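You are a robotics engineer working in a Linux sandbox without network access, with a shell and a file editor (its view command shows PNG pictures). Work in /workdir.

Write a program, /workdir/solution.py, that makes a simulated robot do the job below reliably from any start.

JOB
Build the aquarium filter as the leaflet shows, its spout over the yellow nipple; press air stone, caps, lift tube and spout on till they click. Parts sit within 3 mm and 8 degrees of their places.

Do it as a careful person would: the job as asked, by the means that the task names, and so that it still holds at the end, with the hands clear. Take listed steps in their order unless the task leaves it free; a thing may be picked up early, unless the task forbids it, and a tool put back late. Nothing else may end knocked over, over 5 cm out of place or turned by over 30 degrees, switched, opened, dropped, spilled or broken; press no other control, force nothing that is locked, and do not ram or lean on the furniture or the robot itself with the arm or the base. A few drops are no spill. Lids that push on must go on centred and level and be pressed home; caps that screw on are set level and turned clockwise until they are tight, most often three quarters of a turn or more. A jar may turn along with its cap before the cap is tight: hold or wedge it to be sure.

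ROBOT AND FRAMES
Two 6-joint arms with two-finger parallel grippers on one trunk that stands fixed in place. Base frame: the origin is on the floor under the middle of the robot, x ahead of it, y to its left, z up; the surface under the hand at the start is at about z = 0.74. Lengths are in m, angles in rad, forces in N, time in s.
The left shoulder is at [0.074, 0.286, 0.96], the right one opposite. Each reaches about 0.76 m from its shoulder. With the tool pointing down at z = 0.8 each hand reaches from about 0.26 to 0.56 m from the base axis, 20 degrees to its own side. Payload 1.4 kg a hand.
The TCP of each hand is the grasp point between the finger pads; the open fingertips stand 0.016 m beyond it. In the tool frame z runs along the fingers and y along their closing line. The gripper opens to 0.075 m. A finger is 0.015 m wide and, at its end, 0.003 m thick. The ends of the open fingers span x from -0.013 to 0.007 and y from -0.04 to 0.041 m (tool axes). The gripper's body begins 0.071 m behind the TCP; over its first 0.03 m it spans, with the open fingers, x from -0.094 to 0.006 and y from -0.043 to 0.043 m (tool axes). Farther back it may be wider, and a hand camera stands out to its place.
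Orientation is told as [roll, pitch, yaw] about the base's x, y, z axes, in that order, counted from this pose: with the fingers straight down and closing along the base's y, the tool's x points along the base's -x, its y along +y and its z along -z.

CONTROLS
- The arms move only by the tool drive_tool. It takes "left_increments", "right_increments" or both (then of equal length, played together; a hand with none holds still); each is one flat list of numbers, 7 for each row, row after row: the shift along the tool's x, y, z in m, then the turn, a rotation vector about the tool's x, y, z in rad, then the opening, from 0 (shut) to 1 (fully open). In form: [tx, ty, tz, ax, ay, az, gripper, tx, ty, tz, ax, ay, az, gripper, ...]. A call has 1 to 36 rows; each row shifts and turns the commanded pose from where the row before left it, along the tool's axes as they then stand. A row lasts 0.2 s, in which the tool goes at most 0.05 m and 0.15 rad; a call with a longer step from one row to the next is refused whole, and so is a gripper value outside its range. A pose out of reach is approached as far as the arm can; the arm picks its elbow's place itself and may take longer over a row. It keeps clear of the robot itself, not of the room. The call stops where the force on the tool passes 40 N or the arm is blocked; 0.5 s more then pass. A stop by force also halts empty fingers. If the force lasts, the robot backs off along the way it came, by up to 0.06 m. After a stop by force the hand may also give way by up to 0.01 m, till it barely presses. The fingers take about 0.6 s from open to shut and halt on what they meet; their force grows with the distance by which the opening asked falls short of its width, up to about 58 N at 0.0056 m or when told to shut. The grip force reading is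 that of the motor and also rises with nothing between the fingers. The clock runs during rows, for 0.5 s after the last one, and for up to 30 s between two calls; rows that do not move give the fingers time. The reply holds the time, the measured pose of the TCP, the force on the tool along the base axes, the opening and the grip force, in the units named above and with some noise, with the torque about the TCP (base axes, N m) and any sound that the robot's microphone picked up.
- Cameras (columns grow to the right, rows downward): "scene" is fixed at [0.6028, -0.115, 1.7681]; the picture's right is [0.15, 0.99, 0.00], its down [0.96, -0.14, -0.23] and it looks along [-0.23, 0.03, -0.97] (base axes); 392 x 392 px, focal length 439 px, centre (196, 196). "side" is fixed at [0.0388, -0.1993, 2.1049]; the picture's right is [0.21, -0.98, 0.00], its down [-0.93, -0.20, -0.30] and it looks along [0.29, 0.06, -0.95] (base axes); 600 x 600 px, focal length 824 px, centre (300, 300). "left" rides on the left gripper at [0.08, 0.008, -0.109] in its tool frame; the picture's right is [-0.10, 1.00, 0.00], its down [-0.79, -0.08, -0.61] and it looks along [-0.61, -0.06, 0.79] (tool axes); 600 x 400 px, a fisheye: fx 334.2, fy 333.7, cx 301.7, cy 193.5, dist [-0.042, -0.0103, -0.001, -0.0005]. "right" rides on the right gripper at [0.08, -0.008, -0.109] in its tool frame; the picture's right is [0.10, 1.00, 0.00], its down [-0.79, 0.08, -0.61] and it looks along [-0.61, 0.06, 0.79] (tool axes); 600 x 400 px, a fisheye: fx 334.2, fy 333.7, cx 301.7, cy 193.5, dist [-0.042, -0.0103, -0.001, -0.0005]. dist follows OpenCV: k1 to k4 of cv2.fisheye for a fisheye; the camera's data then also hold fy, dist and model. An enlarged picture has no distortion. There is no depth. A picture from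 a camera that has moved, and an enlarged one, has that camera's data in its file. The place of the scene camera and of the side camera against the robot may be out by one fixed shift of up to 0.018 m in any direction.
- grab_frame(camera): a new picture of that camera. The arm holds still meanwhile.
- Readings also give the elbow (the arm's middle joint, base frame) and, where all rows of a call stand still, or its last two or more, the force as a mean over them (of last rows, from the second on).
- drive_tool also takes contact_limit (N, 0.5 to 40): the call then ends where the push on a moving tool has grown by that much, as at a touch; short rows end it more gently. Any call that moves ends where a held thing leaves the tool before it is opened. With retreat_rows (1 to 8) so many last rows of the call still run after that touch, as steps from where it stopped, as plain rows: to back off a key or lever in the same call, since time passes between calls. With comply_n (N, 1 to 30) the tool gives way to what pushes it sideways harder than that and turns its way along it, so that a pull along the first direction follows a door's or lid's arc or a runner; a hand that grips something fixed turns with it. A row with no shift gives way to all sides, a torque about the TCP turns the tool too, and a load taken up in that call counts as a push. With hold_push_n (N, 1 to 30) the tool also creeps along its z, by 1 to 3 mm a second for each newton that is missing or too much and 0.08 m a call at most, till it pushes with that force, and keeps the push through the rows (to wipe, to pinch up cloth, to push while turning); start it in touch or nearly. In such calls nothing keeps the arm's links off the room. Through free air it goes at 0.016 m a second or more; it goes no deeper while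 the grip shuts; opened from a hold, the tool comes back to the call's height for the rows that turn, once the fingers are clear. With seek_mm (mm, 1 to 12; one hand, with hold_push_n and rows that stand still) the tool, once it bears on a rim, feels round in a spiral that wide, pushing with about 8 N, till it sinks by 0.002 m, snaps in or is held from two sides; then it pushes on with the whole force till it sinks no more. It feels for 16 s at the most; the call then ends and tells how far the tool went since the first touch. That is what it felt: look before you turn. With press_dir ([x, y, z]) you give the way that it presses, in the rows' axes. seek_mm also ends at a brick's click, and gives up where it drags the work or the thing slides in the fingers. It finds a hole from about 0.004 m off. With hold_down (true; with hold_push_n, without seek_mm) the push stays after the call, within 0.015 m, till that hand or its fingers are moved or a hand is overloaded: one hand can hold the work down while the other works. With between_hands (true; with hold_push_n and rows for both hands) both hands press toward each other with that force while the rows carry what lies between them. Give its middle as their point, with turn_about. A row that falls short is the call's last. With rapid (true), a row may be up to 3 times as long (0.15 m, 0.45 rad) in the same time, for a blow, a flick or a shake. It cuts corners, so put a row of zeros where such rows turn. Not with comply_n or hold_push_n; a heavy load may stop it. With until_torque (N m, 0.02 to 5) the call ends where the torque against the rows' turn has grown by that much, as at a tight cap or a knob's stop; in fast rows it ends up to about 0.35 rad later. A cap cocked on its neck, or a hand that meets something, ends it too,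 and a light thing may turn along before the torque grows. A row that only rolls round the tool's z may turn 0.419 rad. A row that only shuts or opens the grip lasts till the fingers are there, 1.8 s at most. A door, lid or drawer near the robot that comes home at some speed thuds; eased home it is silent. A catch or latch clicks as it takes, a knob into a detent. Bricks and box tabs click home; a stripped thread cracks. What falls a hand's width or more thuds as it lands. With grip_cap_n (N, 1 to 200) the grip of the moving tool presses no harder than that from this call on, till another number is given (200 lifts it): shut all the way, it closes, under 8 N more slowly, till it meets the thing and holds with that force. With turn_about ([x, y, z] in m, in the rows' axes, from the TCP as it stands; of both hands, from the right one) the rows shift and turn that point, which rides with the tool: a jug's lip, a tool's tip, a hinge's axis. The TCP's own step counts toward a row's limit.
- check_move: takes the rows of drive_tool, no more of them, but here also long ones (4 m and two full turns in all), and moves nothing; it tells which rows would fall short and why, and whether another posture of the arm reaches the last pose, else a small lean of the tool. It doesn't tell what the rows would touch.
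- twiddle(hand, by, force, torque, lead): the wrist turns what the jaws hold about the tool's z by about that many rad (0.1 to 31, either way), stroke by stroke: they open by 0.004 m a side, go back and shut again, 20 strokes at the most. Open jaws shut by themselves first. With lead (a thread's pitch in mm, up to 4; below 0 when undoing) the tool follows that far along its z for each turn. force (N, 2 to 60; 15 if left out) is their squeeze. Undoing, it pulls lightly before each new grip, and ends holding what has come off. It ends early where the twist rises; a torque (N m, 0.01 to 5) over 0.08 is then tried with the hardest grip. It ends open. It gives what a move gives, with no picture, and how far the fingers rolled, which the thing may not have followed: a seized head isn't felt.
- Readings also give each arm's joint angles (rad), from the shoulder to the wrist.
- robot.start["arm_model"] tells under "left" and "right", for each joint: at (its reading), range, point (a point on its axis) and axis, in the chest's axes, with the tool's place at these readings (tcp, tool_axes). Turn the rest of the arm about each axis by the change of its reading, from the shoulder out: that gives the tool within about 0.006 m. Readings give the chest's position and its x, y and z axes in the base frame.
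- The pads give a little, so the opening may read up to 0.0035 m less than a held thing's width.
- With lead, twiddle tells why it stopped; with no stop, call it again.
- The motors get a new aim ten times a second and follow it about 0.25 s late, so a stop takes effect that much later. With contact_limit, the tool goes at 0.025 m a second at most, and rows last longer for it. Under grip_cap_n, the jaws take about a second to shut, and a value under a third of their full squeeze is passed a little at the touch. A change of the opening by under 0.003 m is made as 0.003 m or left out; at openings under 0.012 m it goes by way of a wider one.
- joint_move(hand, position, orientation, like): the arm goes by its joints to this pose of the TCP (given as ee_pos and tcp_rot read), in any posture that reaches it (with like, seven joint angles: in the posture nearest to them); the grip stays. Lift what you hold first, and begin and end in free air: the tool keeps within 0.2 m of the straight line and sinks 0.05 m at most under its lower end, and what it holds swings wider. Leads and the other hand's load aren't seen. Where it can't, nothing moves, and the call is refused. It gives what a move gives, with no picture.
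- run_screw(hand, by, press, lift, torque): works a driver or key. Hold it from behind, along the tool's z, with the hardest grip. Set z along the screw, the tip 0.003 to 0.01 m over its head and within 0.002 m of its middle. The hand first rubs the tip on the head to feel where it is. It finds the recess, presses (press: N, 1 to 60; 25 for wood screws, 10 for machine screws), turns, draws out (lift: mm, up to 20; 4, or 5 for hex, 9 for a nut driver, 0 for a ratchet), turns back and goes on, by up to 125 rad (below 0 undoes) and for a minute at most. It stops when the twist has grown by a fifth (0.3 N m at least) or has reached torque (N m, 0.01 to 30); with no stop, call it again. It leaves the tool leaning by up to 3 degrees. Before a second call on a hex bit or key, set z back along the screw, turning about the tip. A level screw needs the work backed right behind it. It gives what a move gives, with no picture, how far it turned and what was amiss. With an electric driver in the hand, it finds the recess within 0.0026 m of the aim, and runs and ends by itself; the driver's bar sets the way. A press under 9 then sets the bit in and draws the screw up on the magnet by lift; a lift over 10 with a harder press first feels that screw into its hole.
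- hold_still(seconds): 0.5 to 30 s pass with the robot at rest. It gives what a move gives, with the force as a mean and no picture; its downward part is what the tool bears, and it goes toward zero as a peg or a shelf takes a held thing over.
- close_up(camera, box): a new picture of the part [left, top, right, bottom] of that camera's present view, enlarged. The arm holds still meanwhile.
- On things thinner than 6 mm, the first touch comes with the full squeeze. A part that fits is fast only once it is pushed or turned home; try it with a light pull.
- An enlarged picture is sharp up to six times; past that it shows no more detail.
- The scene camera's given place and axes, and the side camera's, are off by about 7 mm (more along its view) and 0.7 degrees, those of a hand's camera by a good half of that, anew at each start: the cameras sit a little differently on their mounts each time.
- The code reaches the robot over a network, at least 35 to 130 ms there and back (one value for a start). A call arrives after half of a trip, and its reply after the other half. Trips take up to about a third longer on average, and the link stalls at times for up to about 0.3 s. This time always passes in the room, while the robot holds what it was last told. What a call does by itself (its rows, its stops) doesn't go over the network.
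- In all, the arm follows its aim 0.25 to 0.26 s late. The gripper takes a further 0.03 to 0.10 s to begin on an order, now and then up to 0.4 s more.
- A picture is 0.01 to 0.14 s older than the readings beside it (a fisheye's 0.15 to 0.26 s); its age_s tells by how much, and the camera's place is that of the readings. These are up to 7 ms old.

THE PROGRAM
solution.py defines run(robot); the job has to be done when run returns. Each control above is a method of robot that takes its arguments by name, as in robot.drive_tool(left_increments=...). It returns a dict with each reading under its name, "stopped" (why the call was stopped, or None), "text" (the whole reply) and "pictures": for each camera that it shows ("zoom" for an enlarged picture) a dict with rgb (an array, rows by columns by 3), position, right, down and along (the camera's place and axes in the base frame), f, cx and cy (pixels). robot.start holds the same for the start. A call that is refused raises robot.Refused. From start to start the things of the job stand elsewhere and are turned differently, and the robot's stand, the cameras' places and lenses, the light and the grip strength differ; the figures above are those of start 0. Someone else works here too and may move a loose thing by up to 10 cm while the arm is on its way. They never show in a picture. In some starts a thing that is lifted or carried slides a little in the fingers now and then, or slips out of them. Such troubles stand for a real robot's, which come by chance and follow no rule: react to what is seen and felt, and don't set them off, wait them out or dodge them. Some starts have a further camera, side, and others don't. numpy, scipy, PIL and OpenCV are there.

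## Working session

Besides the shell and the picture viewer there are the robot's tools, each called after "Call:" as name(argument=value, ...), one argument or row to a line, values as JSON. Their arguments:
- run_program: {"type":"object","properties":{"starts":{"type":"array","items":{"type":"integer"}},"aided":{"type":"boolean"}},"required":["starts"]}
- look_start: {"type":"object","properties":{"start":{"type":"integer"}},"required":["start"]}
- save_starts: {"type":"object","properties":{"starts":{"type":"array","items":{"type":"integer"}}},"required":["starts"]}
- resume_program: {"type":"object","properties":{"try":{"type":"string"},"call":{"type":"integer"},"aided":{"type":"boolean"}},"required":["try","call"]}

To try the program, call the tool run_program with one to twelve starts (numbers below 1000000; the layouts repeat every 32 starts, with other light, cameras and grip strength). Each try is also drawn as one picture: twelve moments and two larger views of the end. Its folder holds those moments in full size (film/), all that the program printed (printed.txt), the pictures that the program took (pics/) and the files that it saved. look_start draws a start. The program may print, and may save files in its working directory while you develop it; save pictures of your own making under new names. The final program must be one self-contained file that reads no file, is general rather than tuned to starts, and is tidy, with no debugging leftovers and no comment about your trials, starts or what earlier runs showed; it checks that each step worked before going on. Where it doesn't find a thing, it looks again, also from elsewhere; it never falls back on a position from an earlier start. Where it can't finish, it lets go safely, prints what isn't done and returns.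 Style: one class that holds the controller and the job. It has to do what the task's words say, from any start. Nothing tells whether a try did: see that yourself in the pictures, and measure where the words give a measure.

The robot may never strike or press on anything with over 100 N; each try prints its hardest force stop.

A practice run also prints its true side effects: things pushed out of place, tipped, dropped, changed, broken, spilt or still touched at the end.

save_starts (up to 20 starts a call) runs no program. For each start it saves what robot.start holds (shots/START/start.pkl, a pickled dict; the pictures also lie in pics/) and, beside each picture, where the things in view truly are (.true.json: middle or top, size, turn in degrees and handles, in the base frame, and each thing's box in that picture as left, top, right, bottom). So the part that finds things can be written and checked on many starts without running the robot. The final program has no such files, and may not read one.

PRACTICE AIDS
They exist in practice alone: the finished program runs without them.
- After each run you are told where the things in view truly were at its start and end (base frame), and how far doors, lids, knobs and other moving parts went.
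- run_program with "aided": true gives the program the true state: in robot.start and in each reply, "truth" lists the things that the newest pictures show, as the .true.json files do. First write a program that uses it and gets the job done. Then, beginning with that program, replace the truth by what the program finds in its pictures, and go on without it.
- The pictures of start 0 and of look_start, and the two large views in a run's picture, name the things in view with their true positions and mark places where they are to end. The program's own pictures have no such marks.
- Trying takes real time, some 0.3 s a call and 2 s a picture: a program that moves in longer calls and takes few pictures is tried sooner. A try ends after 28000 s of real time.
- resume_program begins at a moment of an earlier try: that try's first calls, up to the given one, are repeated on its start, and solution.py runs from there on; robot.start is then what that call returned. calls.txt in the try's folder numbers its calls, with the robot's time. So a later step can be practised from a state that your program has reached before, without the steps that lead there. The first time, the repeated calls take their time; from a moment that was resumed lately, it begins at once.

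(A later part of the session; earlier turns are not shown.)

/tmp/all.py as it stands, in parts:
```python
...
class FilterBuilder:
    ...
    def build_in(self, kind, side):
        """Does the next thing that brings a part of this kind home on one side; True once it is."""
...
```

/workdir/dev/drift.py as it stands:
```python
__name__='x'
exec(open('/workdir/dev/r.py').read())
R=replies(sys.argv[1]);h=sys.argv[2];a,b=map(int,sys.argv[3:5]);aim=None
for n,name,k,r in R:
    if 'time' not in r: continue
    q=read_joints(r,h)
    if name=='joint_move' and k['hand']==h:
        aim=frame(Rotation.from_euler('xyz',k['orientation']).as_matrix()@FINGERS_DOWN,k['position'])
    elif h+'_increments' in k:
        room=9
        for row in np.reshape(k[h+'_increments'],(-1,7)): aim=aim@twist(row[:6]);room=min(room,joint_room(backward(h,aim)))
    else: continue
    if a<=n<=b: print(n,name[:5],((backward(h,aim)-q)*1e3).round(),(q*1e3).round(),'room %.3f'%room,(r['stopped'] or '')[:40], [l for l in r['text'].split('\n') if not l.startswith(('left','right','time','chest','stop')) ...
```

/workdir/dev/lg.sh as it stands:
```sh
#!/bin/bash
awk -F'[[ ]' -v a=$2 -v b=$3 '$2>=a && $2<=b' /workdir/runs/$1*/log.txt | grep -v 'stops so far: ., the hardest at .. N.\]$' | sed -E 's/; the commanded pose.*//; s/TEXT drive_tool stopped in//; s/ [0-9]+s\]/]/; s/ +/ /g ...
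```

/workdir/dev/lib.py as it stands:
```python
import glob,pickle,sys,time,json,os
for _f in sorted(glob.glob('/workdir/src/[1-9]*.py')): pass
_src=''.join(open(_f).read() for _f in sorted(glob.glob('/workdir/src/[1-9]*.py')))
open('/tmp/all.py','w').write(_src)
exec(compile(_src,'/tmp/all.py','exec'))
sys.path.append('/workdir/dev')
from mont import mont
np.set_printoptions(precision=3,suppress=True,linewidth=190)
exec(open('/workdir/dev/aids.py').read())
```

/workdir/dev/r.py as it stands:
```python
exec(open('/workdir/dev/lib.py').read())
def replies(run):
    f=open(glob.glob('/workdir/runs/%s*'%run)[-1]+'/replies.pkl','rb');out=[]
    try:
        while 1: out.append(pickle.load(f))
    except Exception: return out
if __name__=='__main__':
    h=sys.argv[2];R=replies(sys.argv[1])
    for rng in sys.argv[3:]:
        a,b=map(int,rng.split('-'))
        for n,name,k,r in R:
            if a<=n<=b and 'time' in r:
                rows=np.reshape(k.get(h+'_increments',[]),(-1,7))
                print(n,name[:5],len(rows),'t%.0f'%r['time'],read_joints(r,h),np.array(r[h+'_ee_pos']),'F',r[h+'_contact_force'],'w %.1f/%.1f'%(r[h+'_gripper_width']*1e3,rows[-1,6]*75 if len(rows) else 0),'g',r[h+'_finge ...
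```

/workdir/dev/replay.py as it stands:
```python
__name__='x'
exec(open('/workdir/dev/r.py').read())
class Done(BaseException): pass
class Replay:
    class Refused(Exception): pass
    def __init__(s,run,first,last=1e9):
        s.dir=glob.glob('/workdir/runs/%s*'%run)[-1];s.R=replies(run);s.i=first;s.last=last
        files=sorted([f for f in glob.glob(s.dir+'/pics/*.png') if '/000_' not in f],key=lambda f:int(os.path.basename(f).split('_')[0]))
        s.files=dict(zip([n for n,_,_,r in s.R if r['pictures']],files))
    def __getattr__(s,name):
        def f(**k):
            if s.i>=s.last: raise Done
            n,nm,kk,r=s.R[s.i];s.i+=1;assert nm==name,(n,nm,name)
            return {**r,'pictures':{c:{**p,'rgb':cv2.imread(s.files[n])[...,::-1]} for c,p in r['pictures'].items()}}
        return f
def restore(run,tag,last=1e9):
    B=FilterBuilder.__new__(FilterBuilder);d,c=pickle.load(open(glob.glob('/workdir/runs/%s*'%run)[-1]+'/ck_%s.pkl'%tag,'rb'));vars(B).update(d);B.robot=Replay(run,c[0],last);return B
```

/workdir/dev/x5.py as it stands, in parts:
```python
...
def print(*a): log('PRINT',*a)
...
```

```bash
cd /workdir && python3 dev/drift.py 020_start66 right 622 632 | cut -c1-150; dev/lg.sh 020_start66 623 630; python3 dev/r.py 020_start66 right 623-630 | cut -c1-140;  python3 dev/drift.py 020_start73 left 195 238 | cut -c1-130; python3 dev/r.py 020_start73 left 232-240 | cut -c1-140; dev/lg.sh 020_start73 230 240
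```

```text
622 drive [ 1. 24. -7. 23. 12. -9.] [ 668.  835. 1021.  819. -108. -227.] room 0.613  []
623 drive [-4. 21. 13.  5. 13. -3.] [ 664.  841. 1044.  794. -110. -234.] room 0.629  []
624 drive [-4. 20.  2. 27. 10. -6.] [ 663.  842. 1053.  788. -110. -239.] room 0.646  []
625 drive [-5. 21.  3. 29. 14. -6.] [ 664.  841. 1053.  785. -113. -239.] room 0.655  []
626 drive [   1.   59. -160.  128.    5.   -5.] [ 657.  744. 1070.  820. -128. -244.] room 0.510  []
628 drive [ 57. -19. -98. 112.  62.  70.] [-960. -236. 2008. 1246.  -56.  -65.] room 0.178  []
[624 p254] lower blue sponge [ 3.9 -52.4 127.9] -> [ 2.2 -55.2 102.3] tilt [-1.2 -1.1] over 1.3 True
[627 p255] look right [ 0.2 -0.6 -0.2] base:0.44/39%/1 +lid:0.36/33%/161 +blac:0.45/61%/2
[627 p255] INSPECT blue sponge -1 [ -0.4 -60.5 100.9] True
[627 p255] CHECKPOINT cap1
[627 p255] PLAN cap 1 [383.6 6.1 0.2] cost 1.7 left seat tilts [18. 18.] fall 0.0 w 26.4 0.2s
[630 p256] look left [-0.3 -0.4 -0.4] base:0.56/36%/48
623 drive 4 t970 [ 0.664  0.841  1.044  0.794 -0.11  -0.234] [0.478 0.037 0.883] F [1.0, 0.1, 2.7] w 51.9/51.7 g 1.5 
624 drive 4 t971 [ 0.663  0.842  1.053  0.788 -0.11  -0.239] [0.478 0.036 0.88 ] F [0.7, 2.5, 2.5] w 51.9/51.7 g 2.3 
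625 drive 4 t972 [ 0.664  0.841  1.053  0.785 -0.113 -0.239] [0.478 0.038 0.881] F [1.8, 1.2, 0.7] w 73.7/74.0 g 0.1 
626 drive 6 t974 [ 0.657  0.744  1.07   0.82  -0.128 -0.244] [0.474 0.032 0.923] F [0.0, 0.6, -2.2] w 73.7/74.0 g 0.0 
628 drive 23 t980 [-0.96  -0.236  2.008  1.246 -0.056 -0.065] [ 0.178 -0.457  0.983] F [2.3, -1.7, 0.5] w 73.7/74.0 g 0.0 
629 drive 0 t986 [-0.96  -0.236  2.008  1.246 -0.054 -0.063] [ 0.178 -0.457  0.983] F [2.1, -1.1, 0.6] w 73.7/0.0 g 0.0 
195 drive [ 4. -4.  1. 12.  1. -5.] [ 902. -264. 1904. 1347.  -10.    9.] room 0.177  []
233 drive [-5.  0.  7. -2. -3. -3.] [-744.  220. 2332.  239.  -38. -227.] room 0.227  []
235 drive [ -2.  14.   7. -14.   6.   4.] [-749.  293. 2369.  132.  -33. -227.] room 0.675  []
237 drive [ 13.  58.  17. -73.  -8.  -5.] [-748.  295. 2371.  128.  -33. -223.] room 0.662  []
238 drive [ 13.  67.  20. -76.  -9.  -8.] [-745.  296. 2372.  127.  -33. -223.] room 0.657  []
232 drive 0 t383 [ 0.902 -0.264  1.904  1.347 -0.01   0.009] [0.178 0.453 1.014] F [2.0, 1.2, 0.8] w 63.8/0.0 g 0.0 
233 drive 17 t387 [-0.744  0.22   2.332  0.239 -0.038 -0.227] [0.283 0.09  0.807] F [0.0, 2.0, 1.7] w 73.8/74.0 g 0.0 
235 drive 6 t389 [-0.749  0.293  2.369  0.132 -0.033 -0.227] [0.28  0.09  0.782] F [0.5, -0.1, 1.7] w 73.8/74.0 g 0.0 
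237 drive 4 t390 [-0.748  0.295  2.371  0.128 -0.033 -0.223] [0.28  0.09  0.781] F [0.1, -0.3, 1.6] w 73.8/74.0 g 0.0 
238 drive 4 t391 [-0.745  0.296  2.372  0.127 -0.033 -0.223] [0.28  0.091 0.781] F [-0.1, -1.2, 2.8] w 73.8/74.0 g 0.0 
239 drive 4 t392 [-0.747  0.296  2.372  0.128 -0.033 -0.223] [0.28  0.091 0.781] F [0.7, -0.8, 1.7] w 73.8/74.0 g 0.0 
240 drive 4 t393 [-0.743  0.298  2.374  0.126 -0.026 -0.223] [0.279 0.091 0.78 ] F [-1.6, 1.7, 2.3] w 73.8/74.0 g 0.0 
[231 p89] look right [-0.3 -0. -0.1] base:0.57/94%/5 +ring:0.26/62%/10 +ring:0.31/50%/20
[231 p89] INSPECT ring -1 [ -0. -60. 26.] True
[231 p89] CHECKPOINT lid1
[231 p89] PLAN lid 1 [284.7 91.1 0.6] cost 1.5 left seat tilts [17.8 17.7] fall 0.016 w 56.0 2.3s
[234 p90] look left [ 0.8 -0. 1. ] 
[235 p90] settle tol 3.0 miss 2.8 in 1
[236 p91] look left [-1.4 0.1 -1.1] lid:0.71/100%/1
[237 p91] TEXT drive_tool None ["left hand out of reach, approached as far as the arm can: row 1 (row 1: the arm would meet the robot's body; short by 0.004 m and 0.017 rad)"]
[238 p91] TEXT drive_tool None ["left hand out of reach, approached as far as the arm can: row 2 (row 2: the arm would meet the robot's body; short by 0.003 m and 0.0 rad)"]
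[239 p91] TEXT drive_tool None ["left hand out of reach, approached as far as the arm can: row 2 (row 2: the arm would meet the robot's body; short by 0.003 m and 0.0 rad)"]
[240 p91] TEXT drive_tool None ["left hand out of reach, approached as far as the arm can: row 2 (row 2: the arm would meet the robot's body; short by 0.003 m and 0.0 rad)"]
```

```bash
cd /workdir && cat > /tmp/a.py <<'EOF'
__name__='x'
exec(open('/workdir/dev/r.py').read())
R=replies('020_start66')
for i in (625,):
    print(np.reshape(R[i][2]['right_increments'],(-1,7)));print(R[i][3]['text'])
import collections,re
C=collections.Counter()
for run in glob.glob('runs/020*'):
    for n,name,k,r in replies(run.split('/')[1]):
        for l in r['text'].split('\n'):
            if not re.match(r'(left|right)[_ ][a-z_ ]*: [\[\d-]|time|chest',l): C[re.sub(r'[\d.]+|left|right','#',l)[:200]]+=1
for k,v in C.most_common(): print(v,k)
EOF
python3 /tmp/a.py
```

```text
[[-0.01   0.    -0.011  0.    -0.028 -0.003  0.987]
 [-0.011 -0.    -0.016  0.001 -0.028 -0.005  0.987]
 [-0.01   0.001 -0.016 -0.006 -0.02  -0.003  0.987]
 [-0.004 -0.    -0.01   0.     0.     0.     0.987]
 [-0.002 -0.    -0.005  0.     0.     0.     0.987]
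 [ 0.     0.     0.     0.     0.     0.     0.987]]
time: 974.3
left_ee_pos: [0.1806, 0.4513, 1.0121]
left_tcp_rot: [0.002, -0.136, 0.895]
left_contact_force: [0.2, 0.0, -0.2]
left_ft_torque: [0.0, 0.02, 0.0]
left_gripper_width: 0.0739
left_finger_force: 0.1
left_joint angles: [-0.895, -0.246, 0.0, 1.897, 1.354, 1.573, 0.0]
left_elbow: [0.032, 0.265, 1.2161]
right_ee_pos: [0.4736, 0.0322, 0.9226]
right_tcp_rot: [-0.011, -0.522, 0.937]
right_contact_force: [0.0, 0.6, -2.2]
right_ft_torque: [-0.03, -0.06, -0.07]
right_gripper_width: 0.0737
right_finger_force: 0.0
right_joint angles: [0.656, 0.744, 0.0, 1.07, 0.82, 1.443, -0.244]
right_elbow: [0.217, -0.179, 1.1541]
right joints allow a turn about the tool's z of: [2.269, -1.745]
chest position: [0.0001, 0.0, 0.9599]
chest axes: [[1.0, 0.0, 0.0], [0.0, 1.0, 0.0], [0.0, 0.0, 1.0]]
stops so far: 1, the hardest at 62 N
3361 # joints allow a turn about the tool's z of: [#, -#]
2423 # times; it has an f, cx and cy of its own
960 taken
390 stops so far: #, the hardest at # N
27 stopped in row # (# hand): the held thing # the tool; the commanded pose is now the measured one
20 heard: snap
16 # joints allow a turn about the tool's z of: [#, #]
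8 # hand out of reach, approached as far as the arm can: row # (row #: the arm would meet the robot's body; short by # m and # rad)
1 stopped in row # (# hand): the force on the tool passed its limit at # N (the readings are from after the stop); the commanded pose is now the measured one
1 # hand out of reach, approached as far as the arm can: row # (row #: the arm can't take that pose from this posture; short by # m and # rad)
```

```bash
cd /workdir && dev/lg.sh 020_start66 609 625; python3 dev/drift.py 020_start66 right 609 626 | cut -c1-150; grep -h "can't take" runs/020*/log.txt; cat > /tmp/a.py <<'EOF'
exec(open('/workdir/dev/replay.py').read())
B=restore('020_start66','blue-1',627)
old=B.drive
def dr(hand,aims,*a,**k):
    if B.robot.i>=623: print(B.robot.i+1,'aim',B.arms[hand].aim,'q',B.arms[hand].q,'\n',np.array(aims),B.arms[hand].lag)
    return old(hand,aims,*a,**k)
B.drive=dr
try: B.build_in('blue sponge',-1)
except (RuntimeError,Done) as e: print(e)
print(B.values[B.errors['right']].reshape(-1,6))
EOF
python3 /tmp/a.py | tail -22
```

```text
[610 p248] look right [-0. 0. 0.] *blue:0.39/61%/83
[611 p249] look right [ 0. -0.4 -0.4] spou:0.74/60%/8 *blue:0.42/66%/1
[613 p250] look right [0.2 0.3 0.7] *blue:0.61/69%/7
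[614 p251] look right [-0.3 0.1 -0.4] *blue:0.45/58%/4
[615 p251] settle tol 1.5 miss 0.8 in 1
[616 p252] look right [-0.1 0.3 -0.3] *blue:0.45/61%/2
[617 p252] settle tol 1.0 miss 0.8 in 1
[619 p252] lower blue sponge [ 0.7 -59.4 143.2] -> [ -0.1 -59.7 130.6] tilt [-0.3 -0.2] over 29.6 True
[620 p253] look right [ 0.1 -0.3 0.3] *blue:0.43/58%/71
[621 p254] look right [0.1 0.5 0.2] *blue:0.44/64%/45
[624 p254] lower blue sponge [ 3.9 -52.4 127.9] -> [ 2.2 -55.2 102.3] tilt [-1.2 -1.1] over 1.3 True
609 drive [  2. -19.  -7.   2.   0.   1.] [ 406.  602. 1793.  187.   56.   84.] room 1.226  []
612 drive [  1.  19. -14.   4. -13. -10.] [ 664.  708. 1131.  733. -119. -220.] room 0.717  []
615 drive [ 1. -2.  7. -9. -2.  1.] [ 663.  712. 1154.  710. -119. -222.] room 0.733  []
617 drive [  0. -15.  14. -14.  -7.  -1.] [ 663.  710. 1166.  698. -121. -222.] room 0.770  []
618 drive [ 0. -1.  5. -9. -1. -1.] [ 663.  712. 1189.  677. -121. -222.] room 0.785  []
619 drive [ 1. 15.  5. -6.  1. -0.] [ 662.  713. 1211.  650. -122. -223.] room 0.807  []
622 drive [ 1. 24. -7. 23. 12. -9.] [ 668.  835. 1021.  819. -108. -227.] room 0.613  []
623 drive [-4. 21. 13.  5. 13. -3.] [ 664.  841. 1044.  794. -110. -234.] room 0.629  []
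624 drive [-4. 20.  2. 27. 10. -6.] [ 663.  842. 1053.  788. -110. -239.] room 0.646  []
625 drive [-5. 21.  3. 29. 14. -6.] [ 664.  841. 1053.  785. -113. -239.] room 0.655  []
626 drive [   1.   59. -160.  128.    5.   -5.] [ 657.  744. 1070.  820. -128. -244.] room 0.510  []
[625 p254 1754s]    TEXT drive_tool None ["right hand out of reach, approached as far as the arm can: row 1 (row 1: the arm can't take that pose from this posture; short by 0.0 m and 0.052 rad)", 'stops so far: 1, the hardest at 62 N']
 [ 0.659  0.862  1.055  0.814 -0.099 -0.245]] [[ 0.002  0.015  0.01   0.002  0.005  0.004]
 [-0.002 -0.014 -0.008 -0.012 -0.007 -0.006]]
625 aim [ 0.659  0.862  1.055  0.814 -0.099 -0.245] q [ 0.663  0.842  1.053  0.788 -0.11  -0.239] 
 [[ 0.659  0.862  1.055  0.814 -0.099 -0.245]
 [ 0.659  0.862  1.055  0.814 -0.099 -0.245]
 [ 0.659  0.862  1.055  0.814 -0.099 -0.245]
 [ 0.659  0.862  1.055  0.814 -0.099 -0.245]] [[ 0.002  0.015  0.01   0.002  0.005  0.004]
 [-0.002 -0.014 -0.008 -0.012 -0.007 -0.006]]
626 aim [ 0.659  0.862  1.055  0.814 -0.099 -0.245] q [ 0.664  0.841  1.053  0.785 -0.113 -0.239] 
 [[ 0.661  0.844  1.039  0.822 -0.105 -0.243]
 [ 0.66   0.823  1.008  0.848 -0.111 -0.246]
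 [ 0.659  0.806  0.966  0.888 -0.122 -0.248]
 [ 0.658  0.804  0.929  0.927 -0.123 -0.248]
 [ 0.658  0.803  0.91   0.948 -0.123 -0.249]
 [ 0.658  0.803  0.91   0.948 -0.123 -0.249]] [[ 0.002  0.015  0.01   0.002  0.005  0.004]
 [-0.002 -0.014 -0.008 -0.012 -0.007 -0.006]]
[[ 0.013  0.011 -0.005 -0.002 -0.013 -0.001]
 [-0.004 -0.005 -0.002  0.047 -0.005  0.016]
 [ 0.     0.    -0.    -0.     0.001  0.001]
 [-0.    -0.    -0.     0.    -0.     0.   ]
 [ 0.004 -0.021  0.029 -0.017 -0.002 -0.001]
 [-0.     0.003 -0.005 -0.005 -0.003 -0.01 ]]
```

```bash
cd /workdir && ls && wc -l src/*.py && cat dev/mk.sh && cat src/10_poses.py src/20_arm.py
```

```text
dev
old
pics
runs
shots
solution.py
src
start0
  114 src/10_poses.py
  165 src/20_arm.py
  181 src/30_parts.py
  171 src/35_job.py
  232 src/40_vision.py
  153 src/50_estimate.py
  161 src/55_look.py
   90 src/57_find.py
  205 src/60_move.py
  150 src/65_plan.py
  189 src/70_work.py
  201 src/80_build.py
 2012 total
#!/bin/bash
cd /workdir
if [ -z "$1" ]; then cat src/[1-9]*.py > solution.py; else cat src/[1-9]*.py dev/hooks.py dev/aids.py dev/$1.py > solution.py; fi
"""Builds the aquarium filter of the leaflet with the two-armed robot.

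The parts are found by colour and outline, and measured by fitting their shapes to the edges in
the pictures. All measurements go into one least-squares estimate, which also learns the errors
of the arms and the cameras. Each part is then gripped in a way that suits both its resting place
and its seat, measured in the hand, set on, pressed home where it has to click, and checked.

Poses are 4 x 4 matrices and twists are (shift, rotation vector), in metres and radians.
"""
import itertools
import operator
from types import SimpleNamespace as Record

import cv2
import numpy as np
from scipy.linalg import block_diag, cho_factor, cho_solve
from scipy.ndimage import gaussian_filter1d
from scipy.spatial import ConvexHull
from scipy.spatial.transform import Rotation

MM = 0.001
TABLE = 0.74
UP = np.array([0.0, 0.0, 1.0])
FINGERS_DOWN = np.diag([-1.0, 1.0, -1.0])
COST = operator.attrgetter('cost')
norm = np.linalg.norm


# ---------------------------------------------------------------- poses

def rx(angle):
    c, s = np.cos(angle), np.sin(angle)
    return np.array([[1, 0, 0], [0, c, -s], [0, s, c]])


def ry(angle):
    c, s = np.cos(angle), np.sin(angle)
    return np.array([[c, 0, s], [0, 1, 0], [-s, 0, c]])


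def rz(angle):
    c, s = np.cos(angle), np.sin(angle)
    return np.array([[c, -s, 0], [s, c, 0], [0, 0, 1]])


def frame(turn, place=(0, 0, 0)):
    pose = np.eye(4)
    pose[:3, :3] = turn
    pose[:3, 3] = place
    return pose


def shift(x, y, z):
    return frame(np.eye(3), (x, y, z))


def raised(pose, height):
    return shift(0, 0, height) @ pose


def inverse(pose):
    return frame(pose[:3, :3].T, -pose[:3, 3] @ pose[:3, :3])


def moved(pose, points):
    return points @ pose[:3, :3].T + pose[:3, 3]


def skew(v):
    return np.array([[0, -v[2], v[1]], [v[2], 0, -v[0]], [-v[1], v[0], 0]])


def twist(x):
    return frame(cv2.Rodrigues(np.array(x[3:], float))[0], x[:3])


def twist_slope(x):
    """The motion, in the outer axes, that a small change of a twist's numbers makes."""
    slope = np.eye(6)
    slope[3:, 3:] += skew(x[3:]) / 2 + skew(x[3:]) @ skew(x[3:]) / 6
    slope[:3, 3:] = skew(x[:3]) @ slope[3:, 3:]
    return slope


def untwist(pose):
    axis = np.array([pose[2, 1] - pose[1, 2], pose[0, 2] - pose[2, 0], pose[1, 0] - pose[0, 1]])
    size = norm(axis) + 1e-12
    angle = np.arctan2(size, pose[0, 0] + pose[1, 1] + pose[2, 2] - 1)
    return np.concatenate([pose[:3, 3], axis * angle / size])


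def adjoint(pose):
    """Takes a twist in the pose's own axes to the same motion in the outer axes."""
    matrix = np.zeros((6, 6))
    matrix[:3, :3] = matrix[3:, 3:] = pose[:3, :3]
    matrix[:3, 3:] = skew(pose[:3, 3]) @ pose[:3, :3]
    return matrix


def tether(pose, spread, pivot=None):
    """The weight on a pose's own twist, for a spread in the outer axes round a pivot."""
    pivot = pose[:3, 3] if pivot is None else pivot
    scaled = adjoint(shift(*-pivot) @ pose) / np.array(spread)[:, None]
    return scaled.T @ scaled


def nudged(pose, ways, counts, step):
    """The pose, shifted to each point of a grid of so many steps along the given directions."""
    grid = np.array(list(itertools.product(*(range(-count, count + 1) for count in counts))))
    poses = np.tile(pose, (len(grid), 1, 1))
    poses[:, :3, 3] += step * grid @ np.array(ways)
    return poses


# ---------------------------------------------------------------- the arms

SIDE = {'left': 1.0, 'right': -1.0}
OTHER = {'left': 'right', 'right': 'left'}
ROOT = {hand: np.array([0.06, 0.3 * side, 0.96]) for hand, side in SIDE.items()}
SHOULDER, UPPER_ARM, WRIST = 0.02, 0.264, 0.074
FOREARM = np.array([-0.06, 0.0, 0.245])
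PALM_TO_TCP = np.array([0.044, 0.0, 0.1663])
JOINT_LOW = np.array([-2.0, -1.536, 0.4, -1.536, -1.4, -2.059])
JOINT_HIGH = np.array([2.0, 2.059, 3.05, 1.536, 1.4, 2.059])
PARKED = {hand: np.array([side * 0.9, -0.25, 1.9, 1.35, 0, 0]) for hand, side in SIDE.items()}
WIDEST = 0.075
STIFFNESS = np.array([80.0, 80.0, 80.0, 10.0, 10.0, 10.0])
FRICTION_LAG = np.array([0.004, 0.012, 0.010, 0.006, 0.006, 0.005])

# The errors of an arm, with their spreads: its mount, then for each joint the offset, the sag per
# N m, the play and the change as the elbow straightens, and last the mount of the hand's camera.
ARM_SPREAD = np.array([0.012] * 3 + [0.015] * 3 + [0.03] * 3 + [0.06] * 3 + [0.0005] * 3
                      + [0.003] * 3 + [0.0006] * 6 + [0.02, 0.06, 0.1, 0.04, 0.005, 0.005]
                      + [0.003] * 3 + [0.005] * 3)
SAG = np.array([1.7, 1.0, 0.8, 5.5, 5.5, 5.5]) / 1000
PLAY = np.array([2.6, 2.6, 2.6, 1.8, 2.1, 1.9]) / 1000
USUAL_ERRORS = np.concatenate([np.zeros(6), SAG, PLAY, np.zeros(6)])
CAMERA_SPREAD = np.array([0.015] * 3 + [0.012] * 3)


def chain(hand, q):
    """The tool's pose at these joint angles, each joint's axis and a point on it."""
    yaw = rz(q[0])
    pitch = yaw @ ry(q[1] + q[2] + q[3])
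    turn = pitch @ rx(q[4]) @ rz(q[5])
    shoulder = ROOT[hand] + SHOULDER * yaw[:, 0]
    elbow = shoulder + UPPER_ARM * (yaw @ ry(q[1]))[:, 2]
    wrist = elbow + yaw @ ry(q[1] + q[2]) @ FOREARM
    palm = wrist + WRIST * pitch[:, 2]
    axes = np.array([UP, yaw[:, 1], yaw[:, 1], yaw[:, 1], pitch[:, 0], turn[:, 2]])
    points = np.array([ROOT[hand], shoulder, elbow, wrist, palm, palm])
    return frame(turn, palm + turn @ PALM_TO_TCP), axes, points


def forward(hand, q):
    return chain(hand, q)[0]


def backward(hand, tool):
    """Joint angles for a tool pose, or for many; the arm is stretched toward one too far off."""
    x, y, z = np.moveaxis(tool[..., :3, 3] - tool[..., :3, :3] @ PALM_TO_TCP - ROOT[hand], -1, 0)
    yaw = np.arctan2(y, x)
    ahead = np.cos(yaw) * tool[..., 0, 2] + np.sin(yaw) * tool[..., 1, 2]
    aside = [np.cos(yaw) * tool[..., 1, i] - np.sin(yaw) * tool[..., 0, i] for i in range(3)]
    pitch = np.arctan2(ahead, tool[..., 2, 2]) % (2 * np.pi)
    out = np.hypot(x, y) - SHOULDER - WRIST * np.sin(pitch)
    up = z - WRIST * np.cos(pitch)
    a, b = UPPER_ARM, np.hypot(FOREARM[0], FOREARM[2])
    bend = np.arccos(np.clip((out * out + up * up - a * a - b * b) / (2 * a * b), -1, 1))
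    lift = np.arctan2(out, up) - np.arctan2(b * np.sin(bend), a + b * np.cos(bend))
    elbow = bend - np.arctan2(FOREARM[0], FOREARM[2])
    lean = np.arctan2(-aside[2], np.hypot(aside[0], aside[1]))
    roll = np.arctan2(aside[0], aside[1])
    return np.stack([yaw, lift, elbow, pitch - lift - elbow, lean, roll], -1)


def joint_room(q):
    return np.minimum(q - JOINT_LOW, JOINT_HIGH - q).min(-1)


def joint_line(a, b, count):
    return list(np.linspace(a, b, count + 1)[1:])


def tool_step(hand, a, b):
    return untwist(inverse(forward(hand, a)) @ forward(hand, b))


def row_count(hand, a, b):
    """How many rows a move between two sets of joint angles takes at the usual pace."""
    step = tool_step(hand, a, b)
    return max(norm(step[:3]) / 0.035, norm(step[3:]) / 0.11, abs(b - a).max() / 0.18)


def point_jacobian(hand, q, point):
    _, axes, points = chain(hand, q)
    return np.cross(axes, point - points).T


def read_joints(reply, hand):
    """The six joint angles of a reply, sharpened by its finer reading of the TCP."""
    a, sign = reply[hand + '_joint angles'], -SIDE[hand]
    q = np.array([sign * a[0], a[1], a[3], a[4], sign * (a[5] - np.pi / 2), sign * a[6]])
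    tcp = forward(hand, q)[:3, 3]
    slope = point_jacobian(hand, q, tcp)
    miss = np.array(reply[hand + '_ee_pos']) - tcp
    return q + slope.T @ np.linalg.solve(slope @ slope.T + 0.01 * np.eye(3), miss)


def weight_torques(hand, q):
    """Roughly what each joint bears of the arm's own weight."""
    tool, axes, points = chain(hand, q)
    middles = (points + np.vstack([points[1:], tool[:3, 3] - 0.036 * tool[:3, 0]])) / 2
    weights = np.array([[0.0], [12.7], [8.8], [4.4], [3.9], [5.9]])
    beyond = np.triu(np.ones((6, 6)))
    moments = beyond @ (weights * middles) - beyond @ weights * points
    return axes[:, 1] * moments[:, 0] - axes[:, 0] * moments[:, 1]


def error_causes(hand, q, heading=0.0, push=0.0):
    """How far each joint is off its reading for one unit of each of the joints' errors."""
    torques = weight_torques(hand, q) - heading * FRICTION_LAG * STIFFNESS / 2 - 0.7 * push
    return np.hstack([np.eye(6), np.diag(torques), np.diag(np.tanh(torques / 0.06)),
                      np.eye(6) * min(max(1 - q[2], 0), 0.5)])


def gripper_corners(opening):
    """The hand as convex pieces, each by its corners in the tool frame."""
    finger = ([(6.5, 16, 2.5), (-5, 16, 2.5), (6.5, -12, 8.5), (-30, -12, 8.5)],
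              [(6.5, -12, 8.5), (-30, -12, 8.5), (-55, -36, 17), (6.5, -52, 23), (6.5, -68, 23),
               (-55, -68, 23), (-55, -52, 23)],
              [(-55, -36, 17), (-92, -52, 23), (-92, -68, 23), (-55, -68, 23), (-55, -52, 23)])
    pieces = [[(x, side * (opening / MM / 2 + y), z) for x, z, thick in part for y in (0, thick)]
              for part in finger for side in (1, -1)]
    boxes = (((-94, 7), (-45, 45), (-92, -62)), ((-76, -12), (-32, 32), (-200, -90)),
             ((-15, 76), (-12, 12), (-129, -113)))
    pieces += [list(itertools.product(*box)) for box in boxes]
    camera = ((88, -103), (101, -121), (85, -134), (71, -116))
    pieces.append([(x, y, z) for x, z in camera for y in (-23, 23)])
    return [np.array(corners) * MM for corners in pieces]


def hull_planes(corners):
    return np.unique(ConvexHull(corners).equations.round(6), axis=0)


def hull_distance(planes, points):
    return (planes[:, :3] @ points.T + planes[:, 3:]).max(0)


def hull_hides(planes, points, eye):
    """Which of the points a convex body hides from the eye."""
    a = planes[:, :3] @ points.T + planes[:, 3:]
    b = planes[:, :3] @ eye[:, None] + planes[:, 3:]
    t = a / (a - b + 1e-15)
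    enter = np.where((a > 0) & (b <= 0), t, 0).max(0)
    leave = np.where((a <= 0) & (b > 0), t, 1).min(0)
    return ~((a > 0) & (b > 0)).any(0) & (enter < leave)


SHUT_HAND = [hull_planes(corners) for corners in gripper_corners(0)]
FINGER_PLANES, BODY_PLANES = SHUT_HAND[0:6:2], SHUT_HAND[6:]


def finger_distance(opening, points):
    """How far points in the tool frame are from the nearer finger."""
    folded = np.column_stack([points[:, 0], abs(points[:, 1]) - opening / 2, points[:, 2]])
    return np.min([hull_distance(planes, folded) for planes in FINGER_PLANES], 0)


def body_distance(points):
    return np.min([hull_distance(planes, points) for planes in BODY_PLANES], 0)


def segment_distance(a, b, points):
    share = np.clip((points - a) @ (b - a) / ((b - a) @ (b - a)), 0, 1)
    return norm(points - a - share[:, None] * (b - a), axis=1)
```

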